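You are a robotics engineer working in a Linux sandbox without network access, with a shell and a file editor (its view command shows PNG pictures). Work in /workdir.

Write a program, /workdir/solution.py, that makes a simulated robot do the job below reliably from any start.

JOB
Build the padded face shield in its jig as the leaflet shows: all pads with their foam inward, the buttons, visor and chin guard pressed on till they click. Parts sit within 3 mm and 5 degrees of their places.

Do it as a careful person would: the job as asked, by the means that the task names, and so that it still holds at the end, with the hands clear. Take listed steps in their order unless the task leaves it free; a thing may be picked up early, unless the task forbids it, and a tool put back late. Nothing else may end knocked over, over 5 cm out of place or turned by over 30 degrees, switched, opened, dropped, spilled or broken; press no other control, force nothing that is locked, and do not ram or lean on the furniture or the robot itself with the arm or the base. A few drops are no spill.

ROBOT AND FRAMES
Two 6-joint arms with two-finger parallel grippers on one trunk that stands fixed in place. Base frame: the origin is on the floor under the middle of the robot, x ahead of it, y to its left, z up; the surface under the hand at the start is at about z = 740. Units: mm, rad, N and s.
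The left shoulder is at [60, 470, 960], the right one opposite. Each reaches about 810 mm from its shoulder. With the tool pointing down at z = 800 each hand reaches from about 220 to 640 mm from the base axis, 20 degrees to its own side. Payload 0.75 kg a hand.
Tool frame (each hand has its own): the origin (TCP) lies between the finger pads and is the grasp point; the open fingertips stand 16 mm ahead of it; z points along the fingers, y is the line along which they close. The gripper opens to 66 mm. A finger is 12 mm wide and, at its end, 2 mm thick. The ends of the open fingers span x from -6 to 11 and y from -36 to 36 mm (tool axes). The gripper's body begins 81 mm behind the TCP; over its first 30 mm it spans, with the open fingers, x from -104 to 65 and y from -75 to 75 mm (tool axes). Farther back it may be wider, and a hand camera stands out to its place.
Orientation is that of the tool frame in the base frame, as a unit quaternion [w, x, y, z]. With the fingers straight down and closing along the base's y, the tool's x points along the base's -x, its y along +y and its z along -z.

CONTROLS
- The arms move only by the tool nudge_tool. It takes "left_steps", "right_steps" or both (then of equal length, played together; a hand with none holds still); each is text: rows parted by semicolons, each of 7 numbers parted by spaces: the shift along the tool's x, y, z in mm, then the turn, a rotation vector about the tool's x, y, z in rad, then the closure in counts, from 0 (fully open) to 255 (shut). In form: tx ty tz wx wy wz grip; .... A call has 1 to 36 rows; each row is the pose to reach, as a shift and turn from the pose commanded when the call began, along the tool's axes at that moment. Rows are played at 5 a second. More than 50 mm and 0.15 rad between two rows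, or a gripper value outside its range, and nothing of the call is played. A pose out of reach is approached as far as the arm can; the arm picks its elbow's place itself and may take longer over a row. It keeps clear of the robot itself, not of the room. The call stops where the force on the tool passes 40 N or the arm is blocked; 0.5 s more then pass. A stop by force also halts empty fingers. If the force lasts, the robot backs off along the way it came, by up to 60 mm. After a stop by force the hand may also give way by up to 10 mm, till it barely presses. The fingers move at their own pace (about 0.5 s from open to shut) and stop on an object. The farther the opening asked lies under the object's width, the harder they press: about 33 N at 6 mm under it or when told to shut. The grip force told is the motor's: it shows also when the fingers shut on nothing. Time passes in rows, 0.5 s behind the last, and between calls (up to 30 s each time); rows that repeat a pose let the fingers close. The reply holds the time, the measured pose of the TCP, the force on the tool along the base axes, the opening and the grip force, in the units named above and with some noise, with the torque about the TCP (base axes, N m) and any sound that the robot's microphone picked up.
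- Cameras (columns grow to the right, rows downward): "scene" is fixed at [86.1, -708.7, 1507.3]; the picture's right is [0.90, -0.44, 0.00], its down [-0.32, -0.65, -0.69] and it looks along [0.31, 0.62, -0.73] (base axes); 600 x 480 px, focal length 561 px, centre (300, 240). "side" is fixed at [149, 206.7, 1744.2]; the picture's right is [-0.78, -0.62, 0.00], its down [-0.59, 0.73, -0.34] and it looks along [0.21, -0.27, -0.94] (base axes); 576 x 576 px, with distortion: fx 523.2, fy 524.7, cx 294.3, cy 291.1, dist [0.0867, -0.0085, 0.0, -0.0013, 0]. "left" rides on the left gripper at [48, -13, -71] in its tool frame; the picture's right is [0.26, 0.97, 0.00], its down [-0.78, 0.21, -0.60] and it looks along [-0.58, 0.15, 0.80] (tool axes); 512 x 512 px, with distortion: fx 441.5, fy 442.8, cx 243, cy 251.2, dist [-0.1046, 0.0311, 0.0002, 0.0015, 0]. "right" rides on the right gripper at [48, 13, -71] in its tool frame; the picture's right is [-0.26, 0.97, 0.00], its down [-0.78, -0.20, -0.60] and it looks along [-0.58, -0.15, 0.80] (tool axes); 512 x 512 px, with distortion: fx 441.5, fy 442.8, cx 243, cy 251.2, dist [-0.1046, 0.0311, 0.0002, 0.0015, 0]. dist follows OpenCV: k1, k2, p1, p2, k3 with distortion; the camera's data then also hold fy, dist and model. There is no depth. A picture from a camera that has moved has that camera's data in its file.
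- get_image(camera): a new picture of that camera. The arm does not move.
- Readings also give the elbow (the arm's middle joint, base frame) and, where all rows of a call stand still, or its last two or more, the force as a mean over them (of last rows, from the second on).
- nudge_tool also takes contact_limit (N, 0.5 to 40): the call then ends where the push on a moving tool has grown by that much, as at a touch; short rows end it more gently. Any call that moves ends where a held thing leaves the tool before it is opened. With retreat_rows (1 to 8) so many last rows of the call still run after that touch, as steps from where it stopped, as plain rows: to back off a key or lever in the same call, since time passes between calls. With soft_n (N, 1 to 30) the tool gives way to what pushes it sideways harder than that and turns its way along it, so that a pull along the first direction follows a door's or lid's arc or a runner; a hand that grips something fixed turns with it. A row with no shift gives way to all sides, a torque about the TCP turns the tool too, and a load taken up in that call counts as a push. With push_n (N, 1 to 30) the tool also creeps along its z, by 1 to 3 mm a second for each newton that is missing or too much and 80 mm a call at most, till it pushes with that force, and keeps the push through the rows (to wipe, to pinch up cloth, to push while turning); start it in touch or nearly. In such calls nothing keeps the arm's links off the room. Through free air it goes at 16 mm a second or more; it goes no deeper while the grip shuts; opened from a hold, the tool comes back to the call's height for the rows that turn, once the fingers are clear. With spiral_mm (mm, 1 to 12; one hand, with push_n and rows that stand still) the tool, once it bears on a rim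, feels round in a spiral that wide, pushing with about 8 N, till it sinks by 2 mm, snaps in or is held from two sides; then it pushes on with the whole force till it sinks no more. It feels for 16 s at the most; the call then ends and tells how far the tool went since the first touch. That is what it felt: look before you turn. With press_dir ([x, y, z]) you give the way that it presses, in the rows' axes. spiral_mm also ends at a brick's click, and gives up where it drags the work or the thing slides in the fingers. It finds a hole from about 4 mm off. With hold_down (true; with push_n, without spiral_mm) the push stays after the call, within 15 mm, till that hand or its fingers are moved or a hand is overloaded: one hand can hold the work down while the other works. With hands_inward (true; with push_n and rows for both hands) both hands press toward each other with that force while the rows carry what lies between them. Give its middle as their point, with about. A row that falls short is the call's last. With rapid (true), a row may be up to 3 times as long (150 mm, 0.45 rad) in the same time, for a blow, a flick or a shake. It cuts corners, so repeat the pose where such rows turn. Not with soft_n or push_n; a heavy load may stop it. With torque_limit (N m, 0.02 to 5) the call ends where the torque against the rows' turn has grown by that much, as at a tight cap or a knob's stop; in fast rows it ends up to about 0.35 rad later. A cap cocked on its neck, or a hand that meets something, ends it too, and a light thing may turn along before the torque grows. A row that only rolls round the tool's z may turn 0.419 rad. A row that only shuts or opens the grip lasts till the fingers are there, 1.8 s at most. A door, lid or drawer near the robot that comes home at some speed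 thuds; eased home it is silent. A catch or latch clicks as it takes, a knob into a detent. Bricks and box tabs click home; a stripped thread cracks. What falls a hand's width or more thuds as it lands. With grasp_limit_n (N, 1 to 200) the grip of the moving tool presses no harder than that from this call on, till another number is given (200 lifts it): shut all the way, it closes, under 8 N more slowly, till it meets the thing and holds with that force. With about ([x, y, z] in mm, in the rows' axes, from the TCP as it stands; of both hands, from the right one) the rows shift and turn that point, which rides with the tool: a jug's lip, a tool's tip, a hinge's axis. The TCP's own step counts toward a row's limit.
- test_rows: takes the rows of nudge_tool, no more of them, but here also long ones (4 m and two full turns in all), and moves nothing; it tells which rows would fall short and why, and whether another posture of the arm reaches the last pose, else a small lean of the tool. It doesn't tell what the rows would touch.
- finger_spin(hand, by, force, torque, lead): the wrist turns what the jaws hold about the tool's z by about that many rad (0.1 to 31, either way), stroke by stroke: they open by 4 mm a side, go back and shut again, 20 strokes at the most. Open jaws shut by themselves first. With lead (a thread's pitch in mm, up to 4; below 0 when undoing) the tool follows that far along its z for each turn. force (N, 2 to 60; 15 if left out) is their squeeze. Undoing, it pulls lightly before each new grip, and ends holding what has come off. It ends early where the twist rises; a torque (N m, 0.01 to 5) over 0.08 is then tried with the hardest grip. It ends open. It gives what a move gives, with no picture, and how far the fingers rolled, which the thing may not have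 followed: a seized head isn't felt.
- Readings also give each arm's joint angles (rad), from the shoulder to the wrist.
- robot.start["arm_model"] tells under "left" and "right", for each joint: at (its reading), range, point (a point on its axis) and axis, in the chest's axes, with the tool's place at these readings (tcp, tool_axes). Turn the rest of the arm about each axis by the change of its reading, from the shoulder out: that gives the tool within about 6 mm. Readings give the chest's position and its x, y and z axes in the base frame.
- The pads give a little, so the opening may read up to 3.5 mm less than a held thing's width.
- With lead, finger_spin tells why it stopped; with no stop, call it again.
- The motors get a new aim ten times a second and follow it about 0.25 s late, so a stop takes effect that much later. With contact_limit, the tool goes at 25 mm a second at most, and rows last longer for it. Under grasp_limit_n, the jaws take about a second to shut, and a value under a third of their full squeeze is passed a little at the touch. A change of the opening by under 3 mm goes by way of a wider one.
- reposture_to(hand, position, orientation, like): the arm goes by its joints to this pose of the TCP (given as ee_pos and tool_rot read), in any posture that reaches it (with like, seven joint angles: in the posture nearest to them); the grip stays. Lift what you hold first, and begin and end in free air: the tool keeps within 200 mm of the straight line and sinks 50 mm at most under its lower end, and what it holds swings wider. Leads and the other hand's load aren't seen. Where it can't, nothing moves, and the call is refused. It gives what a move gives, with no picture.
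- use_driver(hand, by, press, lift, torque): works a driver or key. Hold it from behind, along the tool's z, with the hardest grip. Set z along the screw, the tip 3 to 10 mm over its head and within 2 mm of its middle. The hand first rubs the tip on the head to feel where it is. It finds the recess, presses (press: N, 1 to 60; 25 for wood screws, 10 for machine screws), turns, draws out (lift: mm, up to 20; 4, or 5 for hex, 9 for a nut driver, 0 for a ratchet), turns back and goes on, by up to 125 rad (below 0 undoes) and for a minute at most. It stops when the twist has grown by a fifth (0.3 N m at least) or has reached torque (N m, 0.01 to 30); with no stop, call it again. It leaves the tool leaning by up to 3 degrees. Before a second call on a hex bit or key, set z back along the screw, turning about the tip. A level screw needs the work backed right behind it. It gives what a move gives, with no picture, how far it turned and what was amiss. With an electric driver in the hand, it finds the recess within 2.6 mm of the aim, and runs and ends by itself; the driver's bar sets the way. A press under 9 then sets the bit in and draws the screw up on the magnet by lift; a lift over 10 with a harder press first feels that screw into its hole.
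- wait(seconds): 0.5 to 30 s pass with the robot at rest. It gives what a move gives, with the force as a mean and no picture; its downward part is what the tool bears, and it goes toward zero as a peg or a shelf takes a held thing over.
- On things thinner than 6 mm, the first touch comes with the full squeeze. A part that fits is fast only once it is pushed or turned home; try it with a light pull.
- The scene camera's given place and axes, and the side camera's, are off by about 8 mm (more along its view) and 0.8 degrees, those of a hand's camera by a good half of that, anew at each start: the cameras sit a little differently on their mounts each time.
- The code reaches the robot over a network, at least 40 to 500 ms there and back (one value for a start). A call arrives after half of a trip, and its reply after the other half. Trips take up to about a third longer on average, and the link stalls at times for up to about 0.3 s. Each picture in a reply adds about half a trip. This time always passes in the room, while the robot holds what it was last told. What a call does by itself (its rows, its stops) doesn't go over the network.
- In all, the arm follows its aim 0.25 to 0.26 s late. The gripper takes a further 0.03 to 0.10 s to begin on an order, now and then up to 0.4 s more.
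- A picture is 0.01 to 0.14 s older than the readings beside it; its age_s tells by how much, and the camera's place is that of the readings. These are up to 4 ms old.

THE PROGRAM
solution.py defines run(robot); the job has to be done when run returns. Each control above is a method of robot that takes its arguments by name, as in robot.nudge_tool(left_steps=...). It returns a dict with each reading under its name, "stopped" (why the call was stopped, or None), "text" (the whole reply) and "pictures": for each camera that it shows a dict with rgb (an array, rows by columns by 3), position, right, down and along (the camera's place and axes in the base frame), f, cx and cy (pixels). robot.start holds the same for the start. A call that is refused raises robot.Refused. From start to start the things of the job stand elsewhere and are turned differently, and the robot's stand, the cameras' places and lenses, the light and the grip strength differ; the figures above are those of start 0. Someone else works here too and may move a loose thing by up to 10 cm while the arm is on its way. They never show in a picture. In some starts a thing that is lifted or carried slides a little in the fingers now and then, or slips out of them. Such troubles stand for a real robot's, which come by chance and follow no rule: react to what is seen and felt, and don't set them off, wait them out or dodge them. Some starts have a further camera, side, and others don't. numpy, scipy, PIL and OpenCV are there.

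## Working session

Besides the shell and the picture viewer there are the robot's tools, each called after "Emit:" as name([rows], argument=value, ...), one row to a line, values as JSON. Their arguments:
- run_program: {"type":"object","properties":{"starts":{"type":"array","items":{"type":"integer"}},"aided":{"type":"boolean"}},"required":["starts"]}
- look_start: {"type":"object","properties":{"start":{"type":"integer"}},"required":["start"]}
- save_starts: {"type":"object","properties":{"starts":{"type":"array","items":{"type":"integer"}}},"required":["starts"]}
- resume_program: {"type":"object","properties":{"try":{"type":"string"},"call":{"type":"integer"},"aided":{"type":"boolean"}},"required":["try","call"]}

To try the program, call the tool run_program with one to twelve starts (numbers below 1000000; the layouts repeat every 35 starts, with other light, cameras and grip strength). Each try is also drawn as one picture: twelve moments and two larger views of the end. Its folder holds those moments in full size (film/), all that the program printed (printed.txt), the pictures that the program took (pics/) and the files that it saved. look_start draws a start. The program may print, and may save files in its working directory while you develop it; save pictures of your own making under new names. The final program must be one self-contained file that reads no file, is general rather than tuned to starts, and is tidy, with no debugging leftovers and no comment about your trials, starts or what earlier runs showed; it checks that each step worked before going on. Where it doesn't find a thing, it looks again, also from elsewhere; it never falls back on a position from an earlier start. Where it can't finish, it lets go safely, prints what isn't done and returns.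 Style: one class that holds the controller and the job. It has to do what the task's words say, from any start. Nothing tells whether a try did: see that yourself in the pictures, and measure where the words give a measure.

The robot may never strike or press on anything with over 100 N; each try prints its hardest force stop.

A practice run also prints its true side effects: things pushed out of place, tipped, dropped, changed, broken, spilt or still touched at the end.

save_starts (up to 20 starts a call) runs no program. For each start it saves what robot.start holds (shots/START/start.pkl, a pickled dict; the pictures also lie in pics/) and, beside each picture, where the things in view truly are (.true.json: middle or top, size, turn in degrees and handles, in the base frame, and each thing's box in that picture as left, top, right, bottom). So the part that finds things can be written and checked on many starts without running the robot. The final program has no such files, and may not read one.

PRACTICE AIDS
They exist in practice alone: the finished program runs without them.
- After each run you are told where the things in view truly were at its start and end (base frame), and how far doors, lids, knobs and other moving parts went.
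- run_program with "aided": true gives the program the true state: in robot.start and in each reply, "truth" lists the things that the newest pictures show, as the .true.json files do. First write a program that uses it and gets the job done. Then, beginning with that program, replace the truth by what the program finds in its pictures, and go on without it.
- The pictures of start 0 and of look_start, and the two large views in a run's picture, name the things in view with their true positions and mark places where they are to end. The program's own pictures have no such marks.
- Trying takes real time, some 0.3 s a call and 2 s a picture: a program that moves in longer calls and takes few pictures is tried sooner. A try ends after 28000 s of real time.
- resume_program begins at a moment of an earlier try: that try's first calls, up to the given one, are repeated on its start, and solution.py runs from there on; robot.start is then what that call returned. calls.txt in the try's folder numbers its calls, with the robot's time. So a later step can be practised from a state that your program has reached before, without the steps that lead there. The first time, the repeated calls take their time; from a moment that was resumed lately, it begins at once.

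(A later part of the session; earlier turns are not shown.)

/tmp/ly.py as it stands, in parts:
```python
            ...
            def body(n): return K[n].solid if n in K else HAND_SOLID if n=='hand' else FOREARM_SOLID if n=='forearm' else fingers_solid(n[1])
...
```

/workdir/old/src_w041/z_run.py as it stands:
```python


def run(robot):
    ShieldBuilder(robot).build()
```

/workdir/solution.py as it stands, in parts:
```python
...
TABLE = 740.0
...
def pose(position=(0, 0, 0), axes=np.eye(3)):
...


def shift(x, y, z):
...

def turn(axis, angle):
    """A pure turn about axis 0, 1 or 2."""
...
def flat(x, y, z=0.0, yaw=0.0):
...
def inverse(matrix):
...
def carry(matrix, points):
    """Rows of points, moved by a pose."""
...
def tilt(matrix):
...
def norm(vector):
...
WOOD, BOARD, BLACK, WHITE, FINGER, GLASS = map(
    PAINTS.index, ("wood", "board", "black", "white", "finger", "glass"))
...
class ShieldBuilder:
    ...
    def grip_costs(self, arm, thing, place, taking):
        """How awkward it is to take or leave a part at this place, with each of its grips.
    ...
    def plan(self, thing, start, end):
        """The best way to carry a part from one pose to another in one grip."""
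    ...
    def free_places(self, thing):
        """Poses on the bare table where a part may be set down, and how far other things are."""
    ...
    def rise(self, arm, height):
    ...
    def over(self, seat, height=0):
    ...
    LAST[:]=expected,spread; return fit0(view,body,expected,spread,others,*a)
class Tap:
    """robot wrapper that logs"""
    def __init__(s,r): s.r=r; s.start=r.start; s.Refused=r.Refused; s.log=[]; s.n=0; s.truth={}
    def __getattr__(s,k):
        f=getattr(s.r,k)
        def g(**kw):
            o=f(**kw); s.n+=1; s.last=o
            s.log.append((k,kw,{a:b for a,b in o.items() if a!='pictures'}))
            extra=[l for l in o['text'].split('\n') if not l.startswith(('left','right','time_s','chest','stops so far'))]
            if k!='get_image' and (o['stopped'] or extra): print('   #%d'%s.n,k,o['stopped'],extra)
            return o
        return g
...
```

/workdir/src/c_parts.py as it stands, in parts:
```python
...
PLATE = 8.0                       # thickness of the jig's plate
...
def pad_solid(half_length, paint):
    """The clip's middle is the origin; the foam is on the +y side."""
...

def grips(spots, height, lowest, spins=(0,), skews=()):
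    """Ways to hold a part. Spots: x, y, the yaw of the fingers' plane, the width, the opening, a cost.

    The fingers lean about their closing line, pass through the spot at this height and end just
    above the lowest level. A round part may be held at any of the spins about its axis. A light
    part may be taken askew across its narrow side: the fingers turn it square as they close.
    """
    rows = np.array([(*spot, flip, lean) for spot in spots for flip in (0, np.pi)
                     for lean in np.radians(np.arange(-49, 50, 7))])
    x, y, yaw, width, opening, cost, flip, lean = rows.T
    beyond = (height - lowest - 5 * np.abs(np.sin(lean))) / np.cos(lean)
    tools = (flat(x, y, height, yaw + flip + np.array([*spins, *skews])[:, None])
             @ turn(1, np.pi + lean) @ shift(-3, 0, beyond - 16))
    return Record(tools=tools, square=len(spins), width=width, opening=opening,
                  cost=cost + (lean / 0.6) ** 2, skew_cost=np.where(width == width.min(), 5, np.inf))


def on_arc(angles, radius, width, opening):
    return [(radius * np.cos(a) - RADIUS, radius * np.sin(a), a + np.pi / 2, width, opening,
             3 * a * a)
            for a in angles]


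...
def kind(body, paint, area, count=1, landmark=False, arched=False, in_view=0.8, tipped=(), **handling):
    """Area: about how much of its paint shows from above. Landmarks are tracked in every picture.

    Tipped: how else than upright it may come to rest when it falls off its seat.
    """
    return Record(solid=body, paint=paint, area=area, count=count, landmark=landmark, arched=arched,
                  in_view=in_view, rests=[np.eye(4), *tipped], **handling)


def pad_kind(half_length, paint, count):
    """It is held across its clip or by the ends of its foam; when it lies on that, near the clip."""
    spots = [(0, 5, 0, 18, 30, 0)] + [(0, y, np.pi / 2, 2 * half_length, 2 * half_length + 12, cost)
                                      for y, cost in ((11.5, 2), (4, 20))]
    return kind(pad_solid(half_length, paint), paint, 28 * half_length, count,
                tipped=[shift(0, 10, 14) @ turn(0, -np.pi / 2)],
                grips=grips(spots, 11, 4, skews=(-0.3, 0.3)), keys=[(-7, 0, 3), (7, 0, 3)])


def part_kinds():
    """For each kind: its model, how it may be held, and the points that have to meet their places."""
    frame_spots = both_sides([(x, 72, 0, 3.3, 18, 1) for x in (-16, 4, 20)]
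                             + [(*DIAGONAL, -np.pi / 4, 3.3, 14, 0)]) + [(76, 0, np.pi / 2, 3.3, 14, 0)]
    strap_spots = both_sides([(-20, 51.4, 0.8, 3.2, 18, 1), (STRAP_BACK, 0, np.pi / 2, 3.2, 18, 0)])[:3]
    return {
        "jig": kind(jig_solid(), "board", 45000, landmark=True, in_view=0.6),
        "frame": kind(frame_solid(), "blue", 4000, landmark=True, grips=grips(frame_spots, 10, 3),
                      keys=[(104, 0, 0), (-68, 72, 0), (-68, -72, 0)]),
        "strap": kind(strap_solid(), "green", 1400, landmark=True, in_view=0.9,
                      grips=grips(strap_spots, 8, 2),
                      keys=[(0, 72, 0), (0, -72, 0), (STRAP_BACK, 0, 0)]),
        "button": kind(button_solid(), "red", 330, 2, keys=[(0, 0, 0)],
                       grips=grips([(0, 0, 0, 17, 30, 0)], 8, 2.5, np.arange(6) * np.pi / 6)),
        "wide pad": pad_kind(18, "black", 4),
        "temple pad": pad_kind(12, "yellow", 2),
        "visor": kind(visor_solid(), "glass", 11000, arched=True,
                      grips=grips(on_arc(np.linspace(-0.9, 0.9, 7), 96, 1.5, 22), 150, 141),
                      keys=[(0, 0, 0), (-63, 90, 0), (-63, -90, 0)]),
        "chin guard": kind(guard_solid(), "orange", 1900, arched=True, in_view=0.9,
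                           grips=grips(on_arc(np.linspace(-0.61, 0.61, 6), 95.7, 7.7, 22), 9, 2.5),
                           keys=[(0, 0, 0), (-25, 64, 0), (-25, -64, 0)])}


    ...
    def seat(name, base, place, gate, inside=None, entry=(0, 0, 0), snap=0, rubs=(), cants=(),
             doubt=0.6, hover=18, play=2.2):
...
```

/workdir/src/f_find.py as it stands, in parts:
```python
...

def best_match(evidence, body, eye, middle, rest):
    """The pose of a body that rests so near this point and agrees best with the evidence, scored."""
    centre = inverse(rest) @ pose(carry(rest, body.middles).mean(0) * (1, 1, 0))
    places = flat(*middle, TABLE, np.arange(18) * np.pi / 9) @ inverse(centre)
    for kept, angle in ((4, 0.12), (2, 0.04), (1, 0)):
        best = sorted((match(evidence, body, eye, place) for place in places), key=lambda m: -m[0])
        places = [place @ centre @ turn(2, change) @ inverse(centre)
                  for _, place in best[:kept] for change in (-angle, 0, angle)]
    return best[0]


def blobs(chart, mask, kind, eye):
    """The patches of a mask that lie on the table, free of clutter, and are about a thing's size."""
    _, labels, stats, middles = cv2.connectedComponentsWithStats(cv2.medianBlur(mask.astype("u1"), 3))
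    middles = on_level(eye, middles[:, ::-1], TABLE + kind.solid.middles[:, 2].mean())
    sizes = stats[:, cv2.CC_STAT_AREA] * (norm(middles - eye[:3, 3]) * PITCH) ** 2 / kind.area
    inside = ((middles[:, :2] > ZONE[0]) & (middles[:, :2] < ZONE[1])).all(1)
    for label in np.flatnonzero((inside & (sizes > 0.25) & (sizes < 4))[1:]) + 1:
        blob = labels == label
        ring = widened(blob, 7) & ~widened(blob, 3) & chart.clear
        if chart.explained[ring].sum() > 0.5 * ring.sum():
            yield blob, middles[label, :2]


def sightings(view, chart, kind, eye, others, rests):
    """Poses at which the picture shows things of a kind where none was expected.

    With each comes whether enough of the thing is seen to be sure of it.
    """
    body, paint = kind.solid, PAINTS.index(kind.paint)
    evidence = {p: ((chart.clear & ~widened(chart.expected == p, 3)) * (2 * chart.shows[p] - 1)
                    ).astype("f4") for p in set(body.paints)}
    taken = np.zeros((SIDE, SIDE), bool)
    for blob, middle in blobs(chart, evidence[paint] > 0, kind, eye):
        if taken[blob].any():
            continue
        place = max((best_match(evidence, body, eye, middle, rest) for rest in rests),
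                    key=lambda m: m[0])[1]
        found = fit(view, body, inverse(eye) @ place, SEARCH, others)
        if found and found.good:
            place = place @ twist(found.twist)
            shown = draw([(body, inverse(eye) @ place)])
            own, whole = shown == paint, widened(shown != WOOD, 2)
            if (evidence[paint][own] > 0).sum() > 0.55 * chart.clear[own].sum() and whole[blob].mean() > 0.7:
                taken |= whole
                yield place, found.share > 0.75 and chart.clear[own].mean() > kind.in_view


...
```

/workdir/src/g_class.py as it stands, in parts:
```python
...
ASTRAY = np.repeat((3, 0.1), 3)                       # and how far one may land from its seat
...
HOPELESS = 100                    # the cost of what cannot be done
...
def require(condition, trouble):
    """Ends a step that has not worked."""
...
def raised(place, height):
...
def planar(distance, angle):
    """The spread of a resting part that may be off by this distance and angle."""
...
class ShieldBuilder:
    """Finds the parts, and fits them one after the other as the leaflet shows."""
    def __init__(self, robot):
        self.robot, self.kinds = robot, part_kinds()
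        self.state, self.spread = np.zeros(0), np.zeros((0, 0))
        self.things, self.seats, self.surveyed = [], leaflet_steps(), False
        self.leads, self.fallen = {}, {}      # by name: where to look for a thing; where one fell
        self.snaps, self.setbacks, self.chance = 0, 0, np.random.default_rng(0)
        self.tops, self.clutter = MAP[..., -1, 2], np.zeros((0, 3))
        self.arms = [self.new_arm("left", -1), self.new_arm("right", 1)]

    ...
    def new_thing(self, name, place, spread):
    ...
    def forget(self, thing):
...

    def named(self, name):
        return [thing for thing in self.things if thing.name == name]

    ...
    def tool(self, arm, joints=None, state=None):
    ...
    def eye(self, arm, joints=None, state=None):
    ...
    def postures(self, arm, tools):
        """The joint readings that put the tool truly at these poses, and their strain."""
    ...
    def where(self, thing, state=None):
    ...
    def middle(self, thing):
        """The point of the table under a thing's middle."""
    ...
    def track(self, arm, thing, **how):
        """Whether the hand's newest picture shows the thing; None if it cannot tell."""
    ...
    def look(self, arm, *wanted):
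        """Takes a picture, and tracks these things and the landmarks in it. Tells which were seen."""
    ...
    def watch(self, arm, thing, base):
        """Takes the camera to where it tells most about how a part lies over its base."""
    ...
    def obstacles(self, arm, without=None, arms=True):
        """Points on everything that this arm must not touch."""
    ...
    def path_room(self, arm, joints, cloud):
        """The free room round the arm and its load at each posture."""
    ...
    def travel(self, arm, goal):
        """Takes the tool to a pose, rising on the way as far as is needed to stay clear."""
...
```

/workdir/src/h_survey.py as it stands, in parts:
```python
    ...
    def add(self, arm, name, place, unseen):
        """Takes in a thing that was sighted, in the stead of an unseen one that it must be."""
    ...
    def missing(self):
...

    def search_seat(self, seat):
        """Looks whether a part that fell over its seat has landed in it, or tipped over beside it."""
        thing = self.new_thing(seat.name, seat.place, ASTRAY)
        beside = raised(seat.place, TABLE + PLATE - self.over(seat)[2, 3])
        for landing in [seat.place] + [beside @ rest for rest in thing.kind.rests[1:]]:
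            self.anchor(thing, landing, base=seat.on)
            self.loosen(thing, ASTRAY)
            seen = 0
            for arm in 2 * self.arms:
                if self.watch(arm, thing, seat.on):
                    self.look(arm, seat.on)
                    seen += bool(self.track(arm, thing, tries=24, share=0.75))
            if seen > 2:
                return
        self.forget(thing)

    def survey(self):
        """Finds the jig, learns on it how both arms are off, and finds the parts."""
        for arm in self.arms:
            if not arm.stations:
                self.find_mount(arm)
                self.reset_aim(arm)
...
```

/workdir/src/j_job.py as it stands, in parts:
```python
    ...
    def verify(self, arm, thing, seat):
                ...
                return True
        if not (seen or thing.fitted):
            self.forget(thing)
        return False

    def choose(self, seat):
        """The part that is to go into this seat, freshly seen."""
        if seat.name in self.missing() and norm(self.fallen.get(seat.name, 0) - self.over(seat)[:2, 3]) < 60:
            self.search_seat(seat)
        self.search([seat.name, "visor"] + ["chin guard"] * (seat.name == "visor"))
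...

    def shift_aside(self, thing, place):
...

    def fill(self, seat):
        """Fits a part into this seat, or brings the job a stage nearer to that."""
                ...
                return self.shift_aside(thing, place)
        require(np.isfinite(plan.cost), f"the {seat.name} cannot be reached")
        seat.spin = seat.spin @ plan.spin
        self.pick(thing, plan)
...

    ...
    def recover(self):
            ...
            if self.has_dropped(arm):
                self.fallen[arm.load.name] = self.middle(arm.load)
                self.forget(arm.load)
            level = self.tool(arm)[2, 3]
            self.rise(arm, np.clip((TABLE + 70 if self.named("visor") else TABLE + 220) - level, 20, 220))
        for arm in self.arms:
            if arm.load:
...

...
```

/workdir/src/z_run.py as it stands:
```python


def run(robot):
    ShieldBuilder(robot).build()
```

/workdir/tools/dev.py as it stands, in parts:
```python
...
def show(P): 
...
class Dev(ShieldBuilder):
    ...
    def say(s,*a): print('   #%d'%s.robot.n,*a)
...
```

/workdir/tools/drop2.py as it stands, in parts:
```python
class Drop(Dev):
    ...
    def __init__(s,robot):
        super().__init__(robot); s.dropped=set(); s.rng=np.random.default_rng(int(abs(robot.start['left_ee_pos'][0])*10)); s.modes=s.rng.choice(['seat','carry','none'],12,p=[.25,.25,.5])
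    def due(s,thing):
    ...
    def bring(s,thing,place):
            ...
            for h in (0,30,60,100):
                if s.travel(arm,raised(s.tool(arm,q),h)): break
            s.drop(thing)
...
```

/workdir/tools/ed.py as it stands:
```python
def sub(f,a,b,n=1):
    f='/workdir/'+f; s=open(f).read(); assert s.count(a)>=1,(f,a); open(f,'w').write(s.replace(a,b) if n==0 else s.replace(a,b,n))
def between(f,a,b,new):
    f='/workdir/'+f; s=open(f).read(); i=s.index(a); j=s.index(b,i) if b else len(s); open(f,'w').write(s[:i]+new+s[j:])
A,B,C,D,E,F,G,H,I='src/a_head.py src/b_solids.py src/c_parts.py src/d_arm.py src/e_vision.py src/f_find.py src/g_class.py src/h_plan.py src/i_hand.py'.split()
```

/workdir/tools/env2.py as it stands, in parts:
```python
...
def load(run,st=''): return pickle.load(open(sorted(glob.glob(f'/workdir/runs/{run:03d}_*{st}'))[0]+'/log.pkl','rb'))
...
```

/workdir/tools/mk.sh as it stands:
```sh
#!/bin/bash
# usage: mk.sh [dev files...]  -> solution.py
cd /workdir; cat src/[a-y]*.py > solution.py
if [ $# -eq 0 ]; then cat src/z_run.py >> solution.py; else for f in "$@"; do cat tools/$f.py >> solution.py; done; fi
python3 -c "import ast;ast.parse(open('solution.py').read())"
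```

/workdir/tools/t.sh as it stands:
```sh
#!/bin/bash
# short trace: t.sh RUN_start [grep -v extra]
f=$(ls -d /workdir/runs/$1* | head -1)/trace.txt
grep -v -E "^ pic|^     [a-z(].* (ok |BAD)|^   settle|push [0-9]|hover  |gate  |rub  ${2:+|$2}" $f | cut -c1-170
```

```bash
cd /workdir; cat > /tmp/e1.py <<'E'
exec(open('/workdir/tools/ed.py').read())
S='src/h_survey.py'; J='src/j_job.py'; C='src/c_parts.py'; F='src/f_find.py'; G='src/g_class.py'
between(C,'def grips(','def on_arc(','''def grips(spots, height, lowest, spins=(0,), skews=(), tipped=()):
    """Ways to hold a part. Spots: x, y, the yaw of the fingers' plane, the width, the opening, a cost.

    The fingers lean about their closing line, pass through the spot at this height and end just
    above the lowest level. A round part may be held at any of the spins about its axis. A light
    part may be taken askew across its narrow side: the fingers turn it square as they close.
    Tipped: spots at which it is taken when it lies on its +y side.
    """
    rows = np.array([(*spot, roll, flip, lean) for roll, group in ((0, spots), (np.pi / 2, tipped))
                     for spot in group for flip in (0, np.pi)
                     for lean in np.radians(np.arange(-49, 50, 7))])
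    x, y, yaw, width, opening, cost, roll, flip, lean = rows.T
    beyond = (height - lowest - 5 * np.abs(np.sin(lean))) / np.cos(lean)
    tools = (shift(x, y, height) @ turn(0, roll) @ turn(2, yaw + flip + np.c_[[*spins, *skews]])
             @ turn(1, np.pi + lean) @ shift(-3, 0, beyond - 16))
    return Record(tools=tools, square=len(spins), width=width, opening=opening,
                  cost=cost + (lean / 0.6) ** 2, skew_cost=np.where(width == width.min(), 5, np.inf))


''')
between(C,'def pad_kind(','def part_kinds(','''def pad_kind(half_length, paint, count):
    """It is held across its clip or by the ends of its foam. If it falls, it may lie on the foam."""
    ends = (np.pi / 2, 2 * half_length, 2 * half_length + 12)
    return kind(pad_solid(half_length, paint), paint, 28 * half_length, count,
                tipped=[shift(0, -9, 14) @ turn(0, -np.pi / 2)], keys=[(-7, 0, 3), (7, 0, 3)],
                grips=grips([(0, 5, 0, 18, 30, 0), (0, 11.5, *ends, 2)], 11, 4, skews=(-0.3, 0.3),
                            tipped=[(0, 5.5, *ends, 20)]))


''')
sub(C,"when it falls off its seat.","when it falls.")
sub(F,'''def best_match(evidence, body, eye, middle, rest):
    """The pose of a body that rests so near this point and agrees best with the evidence, scored."""
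    centre = inverse(rest) @ pose(carry(rest, body.middles).mean(0) * (1, 1, 0))
    places = flat(*middle, TABLE, np.arange(18) * np.pi / 9) @ inverse(centre)''','''def best_match(evidence, body, eye, spot, rest):
    """The pose of a body that rests so near this spot and agrees best with the evidence, scored."""
    centre = inverse(rest) @ pose(carry(rest, body.middles).mean(0) * (1, 1, 0))
    places = flat(*spot, np.arange(18) * np.pi / 9) @ inverse(centre)''')
sub(F,'''    """The patches of a mask that lie on the table, free of clutter, and are about a thing's size."""''','''    """The patches of a mask that lie free of clutter and are about a thing's size.

    With each comes the spot under it, on the table or on the jig's plate.
    """''')
sub(F,"            yield blob, middles[label, :2]","            yield blob, (*middles[label, :2], TABLE + PLATE * (np.mean(chart.expected[blob] != WOOD) > 0.6))")
sub(F,"for blob, middle in blobs(","for blob, spot in blobs(")
sub(F,"best_match(evidence, body, eye, middle, rest) for","best_match(evidence, body, eye, spot, rest) for")
between(S,'    def search_seat(','    def survey(','''    def search_seat(self, seat):
        """Looks whether a part that was lost over its seat has landed in it."""
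        thing, seen = self.new_thing(seat.name, seat.place, ASTRAY), 0
        thing.base = seat.on
        for arm in 2 * self.arms:
            if self.watch(arm, thing, seat.on):
                self.look(arm, seat.on)
                seen += bool(self.track(arm, thing, tries=24, share=0.75))
        if seen < 3:
            self.forget(thing)

''')
sub(G,"self.leads, self.fallen = {}, {}      # by name: where to look for a thing; where one fell","self.leads, self.fallen = {}, set()   # by name: where to look for a thing; what has fallen")
sub(J,'''        if not (seen or thing.fitted):
            self.forget(thing)''','''        if not (seen or thing.fitted):
            self.lose(thing)''')
sub(J,'''        if seat.name in self.missing() and norm(self.fallen.get(seat.name, 0) - self.over(seat)[:2, 3]) < 60:
            self.search_seat(seat)''','''        lead = self.leads.get(seat.name, 0) - self.over(seat)[:2, 3]
        if seat.name in self.fallen and seat.name in self.missing() and norm(lead) < 40:
            self.search_seat(seat)''')
sub(J,'''                self.fallen[arm.load.name] = self.middle(arm.load)
                self.forget(arm.load)
            level = self.tool(arm)[2, 3]
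            self.rise(arm, np.clip((TABLE + 70 if self.named("visor") else TABLE + 220) - level, 20, 220))
''','''                self.lose(arm.load)
            level = self.tool(arm)[2, 3]
            self.rise(arm, np.clip((TABLE + 70 if self.named("visor") else TABLE + 220) - level, 20, 220))
            if not arm.load:
                arm.opening = max(arm.opening, 30)
''')
sub(J,'''    def fill(self, seat):''','''    def fish_out(self, thing):
        """Takes a part that has tipped over where no hand can stand it up to the bare table."""
        start, rest, (places, gaps) = self.where(thing), thing.kind.rests[-1], self.free_places(thing)
        for place in places[np.argsort(norm((places - start)[:, :3, 3]) - 2 * gaps.clip(0, 150))[:400:7]]:
            legs = (self.plan(thing, start, place @ rest), self.plan(thing, place @ rest, place))
            if sum(leg.cost for leg in legs) < HOPELESS:
                self.shift_aside(thing, place @ rest)
                return self.lose(thing)
        raise RuntimeError(f"the {thing.name} cannot be taken where it has fallen")

    def fill(self, seat):''')
sub(J,'''        require(np.isfinite(plan.cost), f"the {seat.name} cannot be reached")
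        seat.spin = seat.spin @ plan.spin''','''        if plan.cost > HOPELESS and tilt(self.where(thing)) > 1:
            return self.fish_out(thing)
        require(np.isfinite(plan.cost), f"the {seat.name} cannot be reached")
        seat.spin = seat.spin @ plan.spin''')
sub(G,'''    def named(self, name):''','''    def lose(self, thing):
        """Forgets a part that may have come to rest in any way."""
        self.fallen.add(thing.name)
        self.forget(thing)

    def named(self, name):''')
E
python3 /tmp/e1.py; tools/mk.sh dev x11; cat > /tmp/lp.py <<'E'
import pickle,types
src=open('/workdir/solution.py').read(); exec(src[:src.index('class Tap')])
start=pickle.load(open('/workdir/shots/0/start.pkl','rb'))
for jx,jy in ((413,80),(463,-20),(513,-70),(513,80),(563,30)):
    out=[]
    for k in range(4,10):
        b=ShieldBuilder(types.SimpleNamespace(start=start)); b.new_thing('jig',flat(jx,jy,TABLE,0),planar(1,.01)); b.new_thing('visor',flat(500,-500,TABLE,0),planar(1,.01))
        for s in b.seats[:k]:
            s.on=b.named(s.base)[0]; t=b.new_thing(s.name,s.place,planar(1,.01)); t.base=s.on
        s=b.seats[k]; s.on=b.named(s.base)[0]; s.spin=np.eye(4); kk=b.kinds[s.name]
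        t=b.new_thing(s.name,raised(s.place,TABLE+PLATE-b.over(s)[2,3])@shift(0,17,0)@kk.rests[1],ASTRAY); t.base=s.on
        c=[b.grip_costs(a,t,b.where(t),True) for a in b.arms]; i=np.argmin([x[0].min() for x in c]); j=c[i][0].argmin()
        out.append('%.0f(%.0f)'%(c[i][0].min(),np.degrees(np.pi-tilt(b.where(t)@c[i][1][j]))))
    print(jx,jy,*out)
E
python3 /tmp/lp.py
```

```text
413 80 11(14) inf(90) inf(90) 11(7) 11(7) 11(7)
463 -20 11(35) inf(90) inf(90) 11(0) 11(14) 11(7)
513 -70 11(28) inf(90) inf(90) 11(7) 12(28) 11(7)
513 80 11(28) inf(90) inf(90) 11(7) 11(7) 12(28)
563 30 inf(90) inf(90) inf(90) 12(14) 13(28) inf(90)
```

```bash
cd /workdir; python3 - <<'E'
s=open('tools/drop2.py').read()
s=s.replace("                if s.travel(arm,raised(s.tool(arm,q),h)): break","                g=raised(s.tool(arm,q),h)\n                if s.path_room(arm,s.postures(arm,g)[0][None],s.obstacles(arm))[0]>10 and s.travel(arm,g): break")
s=s.replace("s.modes=s.rng.choice(['seat','carry','none'],12,p=[.25,.25,.5])","s.modes=['none']*4+list(s.rng.choice(['seat','carry','none'],6,p=[.3,.1,.6]))+['none','seat']")
s=s.replace("    def search_seat","    def fish_out(s,thing):\n        s.say('FISH',show(s.where(thing))); super().fish_out(thing)\n    def search_seat")
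open('tools/drop2.py','w').write(s)
E
tools/mk.sh dev drop2 x11
```

```text
(no output)
```

Emit:
run_program(starts=[0,4,5,8,10,11], aided=true)

```text
start 0: the program ran to its end; ended at 1059 s after 598 calls; force stops 0; side effects: none; picture: runs/042_start0/film.png
truly, at the start (base frame, mm): shield frame middle [347.0, 224.0, 753.0], turned 171.0 degrees; back strap middle [558.0, 225.0, 747.0], turned 48.0 degrees; wide pad middle [600.0, -379.0, 749.0], turned -42.0 degrees; wide pad middle [440.0, -192.0, 749.0], turned -50.0 degrees; wide pad middle [526.0, -223.0, 749.0], turned 158.0 degrees; wide pad middle [310.0, -257.0, 749.0], turned 95.0 degrees; temple pad middle [581.0, -224.0, 749.0], turned 86.0 degrees; temple pad middle [270.0, -197.0, 749.0], turned -156.0 degrees; strap button middle [286.0, -359.0, 746.0], turned 140.0 degrees; strap button middle [291.0, -102.0, 746.0], turned -160.0 degrees; shield visor middle [431.0, -449.0, 820.0], turned 166.0 degrees; chin guard middle [377.0, -275.0, 747.0], turned 90.0 degrees
truly, at the end (base frame, mm): shield frame middle [475.0, -21.0, 761.0], turned -91.0 degrees; back strap middle [377.0, -20.0, 763.0], turned -90.0 degrees; wide pad middle [497.0, -61.0, 757.0], turned -129.0 degrees; wide pad middle [494.0, 13.0, 757.0], turned -46.0 degrees; wide pad middle [513.0, 26.0, 759.0], turned -46.0 degrees; wide pad middle [532.0, -22.0, 759.0], turned -91.0 degrees; temple pad middle [581.0, -224.0, 749.0], turned 86.0 degrees; temple pad middle [270.0, -197.0, 749.0], turned -156.0 degrees; strap button middle [392.0, -92.0, 775.0], turned 174.0 degrees; strap button middle [393.0, 52.0, 775.0], turned -161.0 degrees; shield visor middle [431.0, -449.0, 820.0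], turned 166.0 degrees; chin guard middle [377.0, -275.0, 747.0], turned 90.0 degrees; clip packet middle [410.0, -580.0, 751.0], turned -95.0 degrees; ear saver bundle middle [320.0, -630.0, 750.0], turned -86.0 degrees; elastic roll middle [410.0, -680.0, 750.0], turned -90.0 degrees; pad packet middle [510.0, -640.0, 751.0], turned -95.0 degrees
calls 598 pics 136 cpu 257 setbacks 11 stuck 1 Not done: fit the wide pad, fit the wide pad, fit the temple pad, fit the temple pad, fit the visor, fit the chin guard.

start 4: the program ran to its end; ended at 1348 s after 915 calls; force stops 0; side effects: none; picture: runs/042_start4/film.png
truly, at the start (base frame, mm): shield frame middle [392.0, 356.0, 753.0], turned 42.0 degrees; back strap middle [638.0, 304.0, 747.0], turned 118.0 degrees; wide pad middle [371.0, 91.0, 749.0], turned -75.0 degrees; wide pad middle [321.0, -289.0, 749.0], turned -123.0 degrees; wide pad middle [509.0, -130.0, 749.0], turned 43.0 degrees; wide pad middle [559.0, -229.0, 749.0], turned 97.0 degrees; temple pad middle [562.0, -304.0, 749.0], turned 81.0 degrees; temple pad middle [368.0, -72.0, 749.0], turned 23.0 degrees; strap button middle [361.0, -120.0, 746.0], turned 37.0 degrees; strap button middle [318.0, -118.0, 746.0], turned -156.0 degrees; shield visor middle [652.0, -116.0, 820.0], turned 103.0 degrees; chin guard middle [413.0, -389.0, 747.0], turned -171.0 degrees; clip packet middle [460.0, -480.0, 751.0], turned -95.0 degrees; ear saver bundle middle [370.0, -530.0, 750.0], turned -86.0 degrees
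truly, at the end (base frame, mm): shield frame middle [526.0, 79.0, 761.0], turned -90.0 degrees; back strap middle [427.0, 80.0, 763.0], turned -91.0 degrees; wide pad middle [583.0, 79.0, 759.0], turned -90.0 degrees; wide pad middle [563.0, 32.0, 759.0], turned -135.0 degrees; wide pad middle [564.0, 126.0, 759.0], turned -45.0 degrees; wide pad middle [410.0, 81.0, 763.0], turned 89.0 degrees; temple pad middle [516.0, 12.0, 759.0], turned 180.0 degrees; temple pad middle [517.0, 146.0, 759.0], turned 0.0 degrees; strap button middle [443.0, 8.0, 775.0], turned -79.0 degrees; strap button middle [444.0, 152.0, 775.0], turned 109.0 degrees; shield visor middle [581.0, 79.0, 831.0], turned -90.0 degrees; chin guard middle [600.0, 79.0, 911.0], turned -90.0 degrees; ear saver bundle middle [370.0, -530.0, 750.0], turned -86.0 degrees; clip packet middle [460.0, -480.0, 751.0], turned -95.0 degrees; elastic roll middle [460.0, -580.0, 750.0], turned -90.0 degrees; pad packet middle [560.0, -540.0, 751.0], turned -95.0 degrees
calls 915 pics 192 cpu 242 setbacks 4 stuck 2 The face shield is built.

start 5: the program ran to its end; ended at 1489 s after 866 calls; force stops 0; side effects: none; picture: runs/042_start5/film.png
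truly, at the start (base frame, mm): shield frame middle [476.0, 227.0, 753.0], turned 89.0 degrees; back strap middle [685.0, 202.0, 747.0], turned -121.0 degrees; wide pad middle [326.0, -94.0, 749.0], turned 118.0 degrees; wide pad middle [450.0, -529.0, 749.0], turned 132.0 degrees; wide pad middle [480.0, -309.0, 749.0], turned 132.0 degrees; wide pad middle [386.0, -477.0, 749.0], turned -39.0 degrees; temple pad middle [411.0, -278.0, 749.0], turned 119.0 degrees; temple pad middle [691.0, -173.0, 749.0], turned 124.0 degrees; strap button middle [530.0, -263.0, 746.0], turned 37.0 degrees; strap button middle [484.0, 97.0, 746.0], turned 60.0 degrees; shield visor middle [629.0, -328.0, 820.0], turned -96.0 degrees; chin guard middle [437.0, -398.0, 747.0], turned 15.0 degrees
truly, at the end (base frame, mm): shield frame middle [525.0, -70.0, 761.0], turned -90.0 degrees; back strap middle [426.0, -70.0, 763.0], turned -90.0 degrees; wide pad middle [562.0, -23.0, 759.0], turned -45.0 degrees; wide pad middle [582.0, -71.0, 759.0], turned -90.0 degrees; wide pad middle [561.0, -118.0, 759.0], turned -135.0 degrees; wide pad middle [409.0, -70.0, 763.0], turned 90.0 degrees; temple pad middle [515.0, -3.0, 759.0], turned 0.0 degrees; temple pad middle [513.0, -137.0, 759.0], turned 180.0 degrees; strap button middle [442.0, -142.0, 775.0], turned -80.0 degrees; strap button middle [443.0, 2.0, 775.0], turned 72.0 degrees; shield visor middle [579.0, -71.0, 831.0], turned -90.0 degrees; chin guard middle [599.0, -71.0, 911.0], turned -90.0 degrees; ear saver bundle middle [370.0, -680.0, 750.0], turned -86.0 degrees; clip packet middle [460.0, -630.0, 751.0], turned -95.0 degrees; elastic roll middle [460.0, -730.0, 750.0], turned -90.0 degrees
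calls 866 pics 197 cpu 275 setbacks 1 stuck 5 The face shield is built.

start 8: the program ran to its end; ended at 3589 s after 2086 calls; force stops 0; side effects: none; picture: runs/042_start8/film.png
truly, at the start (base frame, mm): shield frame middle [345.0, 297.0, 753.0], turned 72.0 degrees; back strap middle [715.0, 352.0, 747.0], turned -35.0 degrees; wide pad middle [454.0, -440.0, 749.0], turned -84.0 degrees; wide pad middle [515.0, -239.0, 749.0], turned 118.0 degrees; wide pad middle [378.0, -358.0, 749.0], turned 87.0 degrees; wide pad middle [329.0, -309.0, 749.0], turned 173.0 degrees; temple pad middle [313.0, -423.0, 749.0], turned 144.0 degrees; temple pad middle [582.0, -358.0, 749.0], turned 35.0 degrees; strap button middle [252.0, -136.0, 746.0], turned -155.0 degrees; strap button middle [504.0, 198.0, 746.0], turned -172.0 degrees; shield visor middle [626.0, -196.0, 820.0], turned 90.0 degrees; chin guard middle [346.0, -206.0, 747.0], turned -75.0 degrees; clip packet middle [410.0, -530.0, 751.0], turned -95.0 degrees
truly, at the end (base frame, mm): shield frame middle [475.0, 30.0, 761.0], turned -90.0 degrees; back strap middle [376.0, 31.0, 763.0], turned -90.0 degrees; wide pad middle [359.0, 31.0, 763.0], turned 90.0 degrees; wide pad middle [531.0, 31.0, 759.0], turned -90.0 degrees; wide pad middle [512.0, 77.0, 759.0], turned -45.0 degrees; wide pad middle [512.0, -17.0, 759.0], turned -135.0 degrees; temple pad middle [474.0, 74.0, 757.0], turned 3.0 degrees; temple pad middle [464.0, -37.0, 759.0], turned 180.0 degrees; strap button middle [392.0, -42.0, 775.0], turned -7.0 degrees; strap button middle [392.0, 102.0, 775.0], turned 152.0 degrees; shield visor middle [529.0, 30.0, 831.0], turned -90.0 degrees; chin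 guard middle [549.0, 30.0, 911.0], turned -90.0 degrees; ear saver bundle middle [320.0, -580.0, 750.0], turned -86.0 degrees; clip packet middle [410.0, -530.0, 751.0], turned -95.0 degrees; elastic roll middle [410.0, -630.0, 750.0], turned -90.0 degrees; pad packet middle [510.0, -590.0, 751.0], turned -95.0 degrees
calls 2086 pics 422 cpu 696 setbacks 13 stuck 36 The face shield is built.

start 10: the program ran to its end; ended at 1225 s after 659 calls; force stops 0; side effects: none; picture: runs/042_start10/film.png
truly, at the start (base frame, mm): shield frame middle [438.0, 259.0, 753.0], turned -90.0 degrees; back strap middle [629.0, 147.0, 747.0], turned 75.0 degrees; wide pad middle [304.0, -123.0, 749.0], turned -81.0 degrees; wide pad middle [338.0, -577.0, 749.0], turned 83.0 degrees; wide pad middle [330.0, -479.0, 749.0], turned -58.0 degrees; wide pad middle [557.0, -456.0, 749.0], turned 120.0 degrees; temple pad middle [609.0, -443.0, 749.0], turned 107.0 degrees; temple pad middle [695.0, -295.0, 749.0], turned 86.0 degrees; strap button middle [537.0, 118.0, 746.0], turned -58.0 degrees; strap button middle [436.0, 131.0, 746.0], turned 0.0 degrees; shield visor middle [580.0, -314.0, 820.0], turned -100.0 degrees; chin guard middle [408.0, -252.0, 747.0], turned -45.0 degrees; clip packet middle [460.0, -630.0, 751.0], turned -95.0 degrees; ear saver bundle middle [370.0, -680.0, 750.0], turned -86.0 degrees
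truly, at the end (base frame, mm): shield frame middle [526.0, -72.0, 761.0], turned -91.0 degrees; back strap middle [427.0, -69.0, 763.0], turned -91.0 degrees; wide pad middle [583.0, -73.0, 759.0], turned -91.0 degrees; wide pad middle [543.0, -107.0, 757.0], turned -145.0 degrees; wide pad middle [562.0, -120.0, 759.0], turned -136.0 degrees; wide pad middle [564.0, -25.0, 759.0], turned -46.0 degrees; temple pad middle [609.0, -443.0, 749.0], turned 107.0 degrees; temple pad middle [695.0, -295.0, 749.0], turned 86.0 degrees; strap button middle [445.0, 2.0, 775.0], turned -78.0 degrees; strap button middle [442.0, -142.0, 775.0], turned 79.0 degrees; shield visor middle [580.0, -314.0, 820.0], turned -100.0 degrees; chin guard middle [408.0, -252.0, 747.0], turned -45.0 degrees; ear saver bundle middle [370.0, -680.0, 750.0], turned -86.0 degrees; clip packet middle [460.0, -630.0, 751.0], turned -95.0 degrees; elastic roll middle [460.0, -730.0, 750.0], turned -90.0 degrees
calls 659 pics 156 cpu 330 setbacks 9 stuck 4 Not done: fit the wide pad, fit the temple pad, fit the temple pad, fit the visor, fit the chin guard.

start 11: the program ran to its end; ended at 1305 s after 859 calls; force stops 0; side effects: none; picture: runs/042_start11/film.png
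truly, at the start (base frame, mm): shield frame middle [323.0, 331.0, 753.0], turned -52.0 degrees; back strap middle [586.0, 392.0, 747.0], turned -3.0 degrees; wide pad middle [529.0, -119.0, 749.0], turned -144.0 degrees; wide pad middle [539.0, -199.0, 749.0], turned 86.0 degrees; wide pad middle [259.0, -83.0, 749.0], turned 140.0 degrees; wide pad middle [439.0, -351.0, 749.0], turned -131.0 degrees; temple pad middle [307.0, -428.0, 749.0], turned 62.0 degrees; temple pad middle [384.0, -418.0, 749.0], turned -25.0 degrees; strap button middle [284.0, 94.0, 746.0], turned 48.0 degrees; strap button middle [552.0, 214.0, 746.0], turned 150.0 degrees; shield visor middle [654.0, -298.0, 820.0], turned 99.0 degrees; chin guard middle [407.0, -234.0, 747.0], turned 57.0 degrees
truly, at the end (base frame, mm): shield frame middle [476.0, 29.0, 761.0], turned -91.0 degrees; back strap middle [377.0, 30.0, 763.0], turned -90.0 degrees; wide pad middle [514.0, 76.0, 759.0], turned -46.0 degrees; wide pad middle [513.0, -19.0, 759.0], turned -136.0 degrees; wide pad middle [533.0, 28.0, 759.0], turned -91.0 degrees; wide pad middle [502.0, 58.0, 757.0], turned -36.0 degrees; temple pad middle [307.0, -428.0, 749.0], turned 62.0 degrees; temple pad middle [384.0, -418.0, 749.0], turned -25.0 degrees; strap button middle [394.0, 102.0, 775.0], turned 50.0 degrees; strap button middle [393.0, -42.0, 775.0], turned 146.0 degrees; shield visor middle [654.0, -298.0, 820.0], turned 99.0 degrees; chin guard middle [407.0, -234.0, 747.0], turned 57.0 degrees; ear saver bundle middle [320.0, -580.0, 750.0], turned -86.0 degrees; clip packet middle [410.0, -530.0, 751.0], turned -95.0 degrees; elastic roll middle [410.0, -630.0, 750.0], turned -90.0 degrees; pad packet middle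 [510.0, -590.0, 751.0], turned -95.0 degrees
calls 859 pics 181 cpu 309 setbacks 11 stuck 18 Not done: fit the wide pad, fit the temple pad, fit the temple pad, fit the visor, fit the chin guard.
```

```bash
cd /workdir; for s in 0 4 5 8 10 11; do echo "== $s"; grep -E "DROP|^Setback|search_seat|FISH| new (wide|temple|chin)|=====" runs/042_start$s/trace.txt | awk '/DROP/{f=1} f' | sed -e "s/'size'.*'yaw'/yaw/; s/'foot_top_z.*//; s/ skew.*\[/ [/; s/^ *//" | uniq -c | sed 's/^ *1 //' | cut -c1-150 > /tmp/o$s.txt; wc -l /tmp/o$s.txt; done; cat /tmp/o8.txt
```

```text
== 0
31 /tmp/o0.txt
== 4
18 /tmp/o4.txt
== 5
5 /tmp/o5.txt
== 8
60 /tmp/o8.txt
== 10
22 /tmp/o10.txt
== 11
28 /tmp/o11.txt
#417 DROP wide pad from (520.2 -25.1 773.8 | -0.7 0.2 yaw 44.2) {'centre': [497.0, -9.0, 757.0], yaw: -144.0, 'tilt': 90, 
Setback: dropped on purpose.
#419 new wide pad (55.0 -51.0 2.1 | 0.0 -0.0 yaw 45.0)
#428 search_seat wide pad False
#434 new wide pad (509.7 -18.6 760.6 | -89.4 0.6 yaw 35.4)
#436 ===== wide pad right cost 1.8 w 18.0 lean 14 cant 0 [ 335. -313.]
#464 ===== wide pad left cost 4.9 w 36.0 lean 28 cant 0 [281. -98.]
#544 FISH (509.4 -18.4 762.2 | -88.8 0.4 yaw 35.3)
Setback: the wide pad cannot be taken where it has fallen.
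#548 FISH (509.4 -18.4 762.2 | -88.8 0.4 yaw 35.3)
Setback: the wide pad cannot be taken where it has fallen.
#552 FISH (509.4 -18.4 762.2 | -88.8 0.4 yaw 35.3)
Setback: the wide pad cannot be taken where it has fallen.
#557 FISH (509.4 -18.4 762.2 | -88.8 0.4 yaw 35.3)
Setback: the wide pad cannot be taken where it has fallen.
#563 FISH (509.4 -18.4 762.2 | -88.8 0.4 yaw 35.3)
#563 ===== wide pad left cost 25.8 w 36.0 lean 69 cant 0 [503.  -9.]
#601 new wide pad (489.8 297.0 752.7 | -88.8 -1.1 yaw -177.5)
#604 ===== wide pad left cost 28.8 w 36.0 lean 41 cant 0 [490. 286.]
#635 ===== wide pad left cost 2.8 w 18.0 lean 14 cant 0 [430. 350.]
#657 DROP wide pad from (364.5 30.1 780.9 | -0.3 -0.1 yaw -90.0) {'centre': [377.0, 32.0, 757.0], yaw: -103.0, 'tilt': 90, 
Setback: dropped on purpose.
#659 new wide pad (-37.9 0.0 -2.1 | 0.0 -0.0 yaw -90.0)
#670 search_seat wide pad False
#674 new wide pad (377.2 31.8 761.8 | -89.8 0.2 yaw -103.9)
#676 FISH (377.3 31.8 761.6 | -89.5 0.2 yaw -103.9)
#676 ===== wide pad left cost 22.4 w 36.0 lean 90 cant 0 [388.  29.]
#713 new wide pad (490.0 294.4 751.8 | -89.9 0.1 yaw 179.5)
#715 ===== wide pad left cost 30.7 w 36.0 lean 41 cant 0 [490. 283.]
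#753 ===== wide pad left cost 1.6 w 18.0 lean 0 cant 0 [430. 350.]
#800 ===== temple pad right cost 1.8 w 18.0 lean 14 cant 0 [ 318. -428.]
#829 ===== temple pad left cost 1.5 w 18.0 lean 0 cant 0 [281. -39.]
Setback: the temple pad is not home.
#941 ===== temple pad left cost 1.8 w 18.0 lean 14 cant 0 [472. 100.]
Setback: the temple pad is not home.
#970 new temple pad (4.0 72.0 2.1 | 0.0 -0.0 yaw 180.0)
#982 search_seat temple pad False
#1051 ===== temple pad right cost 2.0 w 18.0 lean 7 cant 0 [ 587. -360.]
#1100 new temple pad (471.7 98.6 762.6 | -87.2 2.7 yaw -178.2)
#1102 ===== temple pad left cost 4.6 w 24.0 lean 7 cant 0 [280. -39.]
Setback: the temple pad does not go in.
#1260 ===== temple pad left cost 4.5 w 24.0 lean 7 cant 0 [490. 201.]
Setback: the temple pad does not go in.
#1419 ===== temple pad left cost 3.9 w 24.0 lean 0 cant 0 [491. 200.]
Setback: the temple pad does not go in.
#1577 ===== temple pad left cost 4.5 w 24.0 lean 7 cant 0 [491. 200.]
Setback: the temple pad does not go in.
#1738 ===== temple pad left cost 4.6 w 24.0 lean 7 cant 0 [491. 200.]
#1831 FISH (472.5 98.5 762.0 | -87.0 2.9 yaw -177.1)
#1831 ===== temple pad left cost 22.5 w 24.0 lean 90 cant 0 [473.  87.]
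#1869 new temple pad (490.6 276.4 739.6 | 0.1 0.0 yaw 1.4)
#1871 ===== temple pad left cost 4.8 w 24.0 lean 28 cant 0 [491. 279.]
#1940 ===== visor right cost 3.3 w 1.5 lean 28 cant 0 [ 625. -200.]
#1966 ===== visor right cost 4.2 w 1.5 lean 35 cant 0 [ 553. -283.]
#2014 ===== chin guard left cost 4.3 w 7.7 lean 35 cant 0 [ 356. -208.]
#2045 DROP chin guard from (568.8 27.6 935.0 | -0.7 0.2 yaw -0.1) {'centre': [550.0, 30.0, 912.0], yaw: -90.0, 'tilt': 0, 
Setback: dropped on purpose.
#2047 new chin guard (0.0 0.0 152.0 | 0.0 -0.0 yaw 0.0)
#2058 search_seat chin guard True
#2062 ===== chin guard left cost 3.8 w 7.7 lean 35 cant 0 [561.  27.]
```

```bash
cd /workdir; tools/t.sh 042_start8 'frame misfit' | awk '/#829 =====/{f=1} /#1051 =====/{f=0} f' | cut -c1-140; echo ...; tools/t.sh 042_start8 'frame misfit|lineup' | awk '/#1738 =====/{f=1} /#1940 =====/{f=0} f' | cut -c1-140;
```

```text
   #829 ===== temple pad left cost 1.5 w 18.0 lean 0 cant 0 skew 0 [281. -39.]
   #844 picked [ 0.1  0.  -0.8] gap 17.2
      lineup   #846 (190.8 142.4 22.3 | 0.1 0.1 yaw -152.0) doubt 0.48 sdz 0.6 F [ 2.  -5.6 -7. ] gap 17.2
      stuck    #868 (-0.5 -0.1 7.5 | -1.0 -1.5 yaw -0.1) doubt 0.37 sdz 0.4 F [ 1.7 -2.5  4.4] gap 17.1
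      lineup   #869 (-0.2 0.2 12.1 | -1.1 -1.7 yaw -0.1) doubt 0.85 sdz 0.5 F [ 6.3 -5.6 -6.4] gap 17.1
      stuck    #890 (-0.6 0.3 12.0 | -0.9 -1.2 yaw -0.2) doubt 0.41 sdz 0.4 F [ 1.4 -2.1  3.8] gap 17.1
      pressed  #922 (-0.8 0.2 5.0 | 0.1 -1.3 yaw 0.1) doubt 0.66 sdz 0.7 F [-5.7  5.  -0.7] gap 17.1
   #926 refind temple pad left False 
   #927 refind temple pad right False 
   #930 refind temple pad left False 
   #932 refind temple pad left True (1.6 -3.3 -14.8 | -2.7 -0.8 yaw 0.2)
   #935 refind temple pad right False 
      end5     #935 (0.9 -1.9 -6.1 | -2.7 -2.2 yaw 0.4) doubt 1.17 sdz 1.7
Setback: the temple pad is not home.
   #941 refind temple pad left False 
   #941 ===== temple pad left cost 1.8 w 18.0 lean 14 cant 0 skew 0 [472. 100.]
   #945 refind temple pad left False 
   #952 picked [-0.5  0.  -2.1] gap 19.6
      pressed  #955 (0.1 2.3 -0.3 | 0.4 0.1 yaw 0.4) doubt 0.93 sdz 0.9 F [-3.6  2.2  0.1] gap 19.6
   #959 refind temple pad left False 
   #960 refind temple pad right None 
   #962 refind temple pad left False 
   #965 refind temple pad left False 
   #968 refind temple pad right False 
   #968 forget temple pad [472.58  96.81]
Setback: the temple pad is not home.
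   #970 new temple pad (4.0 72.0 2.1 | 0.0 -0.0 yaw 180.0)
   #982 forget temple pad [472.68  98.69]
   #982 search_seat temple pad False
   #1051 stopover 3.7 temple pad [282. -40.]
...
   #1738 ===== temple pad left cost 4.6 w 24.0 lean 7 cant 0 skew 0 [491. 200.]
   #1750 picked [-0.5 -0.  -1.8] gap 22.9
   #1758 refind temple pad right False 
   #1760 refind temple pad right False 
      stuck    #1777 (-0.3 0.5 15.8 | -0.9 -0.8 yaw 0.2) doubt 0.38 sdz 0.4 F [ 3.9 -4.6  0.5] gap 22.8
      stuck    #1796 (-0.7 -0.1 7.3 | -0.8 -0.7 yaw 0.3) doubt 0.44 sdz 0.5 F [-13.6  14.4   6.7] gap 22.8
      pressed  #1823 (0.8 -1.0 8.3 | -1.2 -1.4 yaw 0.2) doubt 0.74 sdz 0.7 F [-11.1  11.5  -0.4] gap 22.8
      end2     #1828 (0.8 -0.1 1.3 | -2.3 -0.9 yaw -0.4) doubt 0.30 sdz 0.3
   #1831 stopover inf temple pad False
   #1831 FISH (472.5 98.5 762.0 | -87.0 2.9 yaw -177.1)
   #1831 ===== temple pad left cost 22.5 w 24.0 lean 90 cant 0 skew 0 [473.  87.]
   #1846 picked [-3.2  0.  -9.4] gap 22.8
   #1848 refind frame left True (1.8 -0.1 1.3 | -0.2 -2.1 yaw 1.0)
   #1852 refind temple pad left False 
   #1867 forget temple pad [491.09 280.34]
   #1869 new temple pad (490.6 276.4 739.6 | 0.1 0.0 yaw 1.4)
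   #1871 ===== temple pad left cost 4.8 w 24.0 lean 28 cant 0 skew 0 [491. 279.]
   #1883 picked [-0.3  0.  -2.3] gap 22.9
      stuck    #1901 (1.0 -1.0 10.0 | 0.1 -0.3 yaw 0.0) doubt 0.40 sdz 0.4 F [-12.2  11.2   7.4] gap 22.9
      pressed  #1932 (-0.7 -1.0 -0.2 | 0.9 0.6 yaw -0.5) doubt 0.63 sdz 0.7 F [-2.1  0.3 -1.7] gap 22.8
      end2     #1937 (-1.0 0.1 -1.3 | -1.2 1.1 yaw -0.5) doubt 0.27 sdz 0.5
   #1940 stopover 7.5 visor [ 539. -300.]
```

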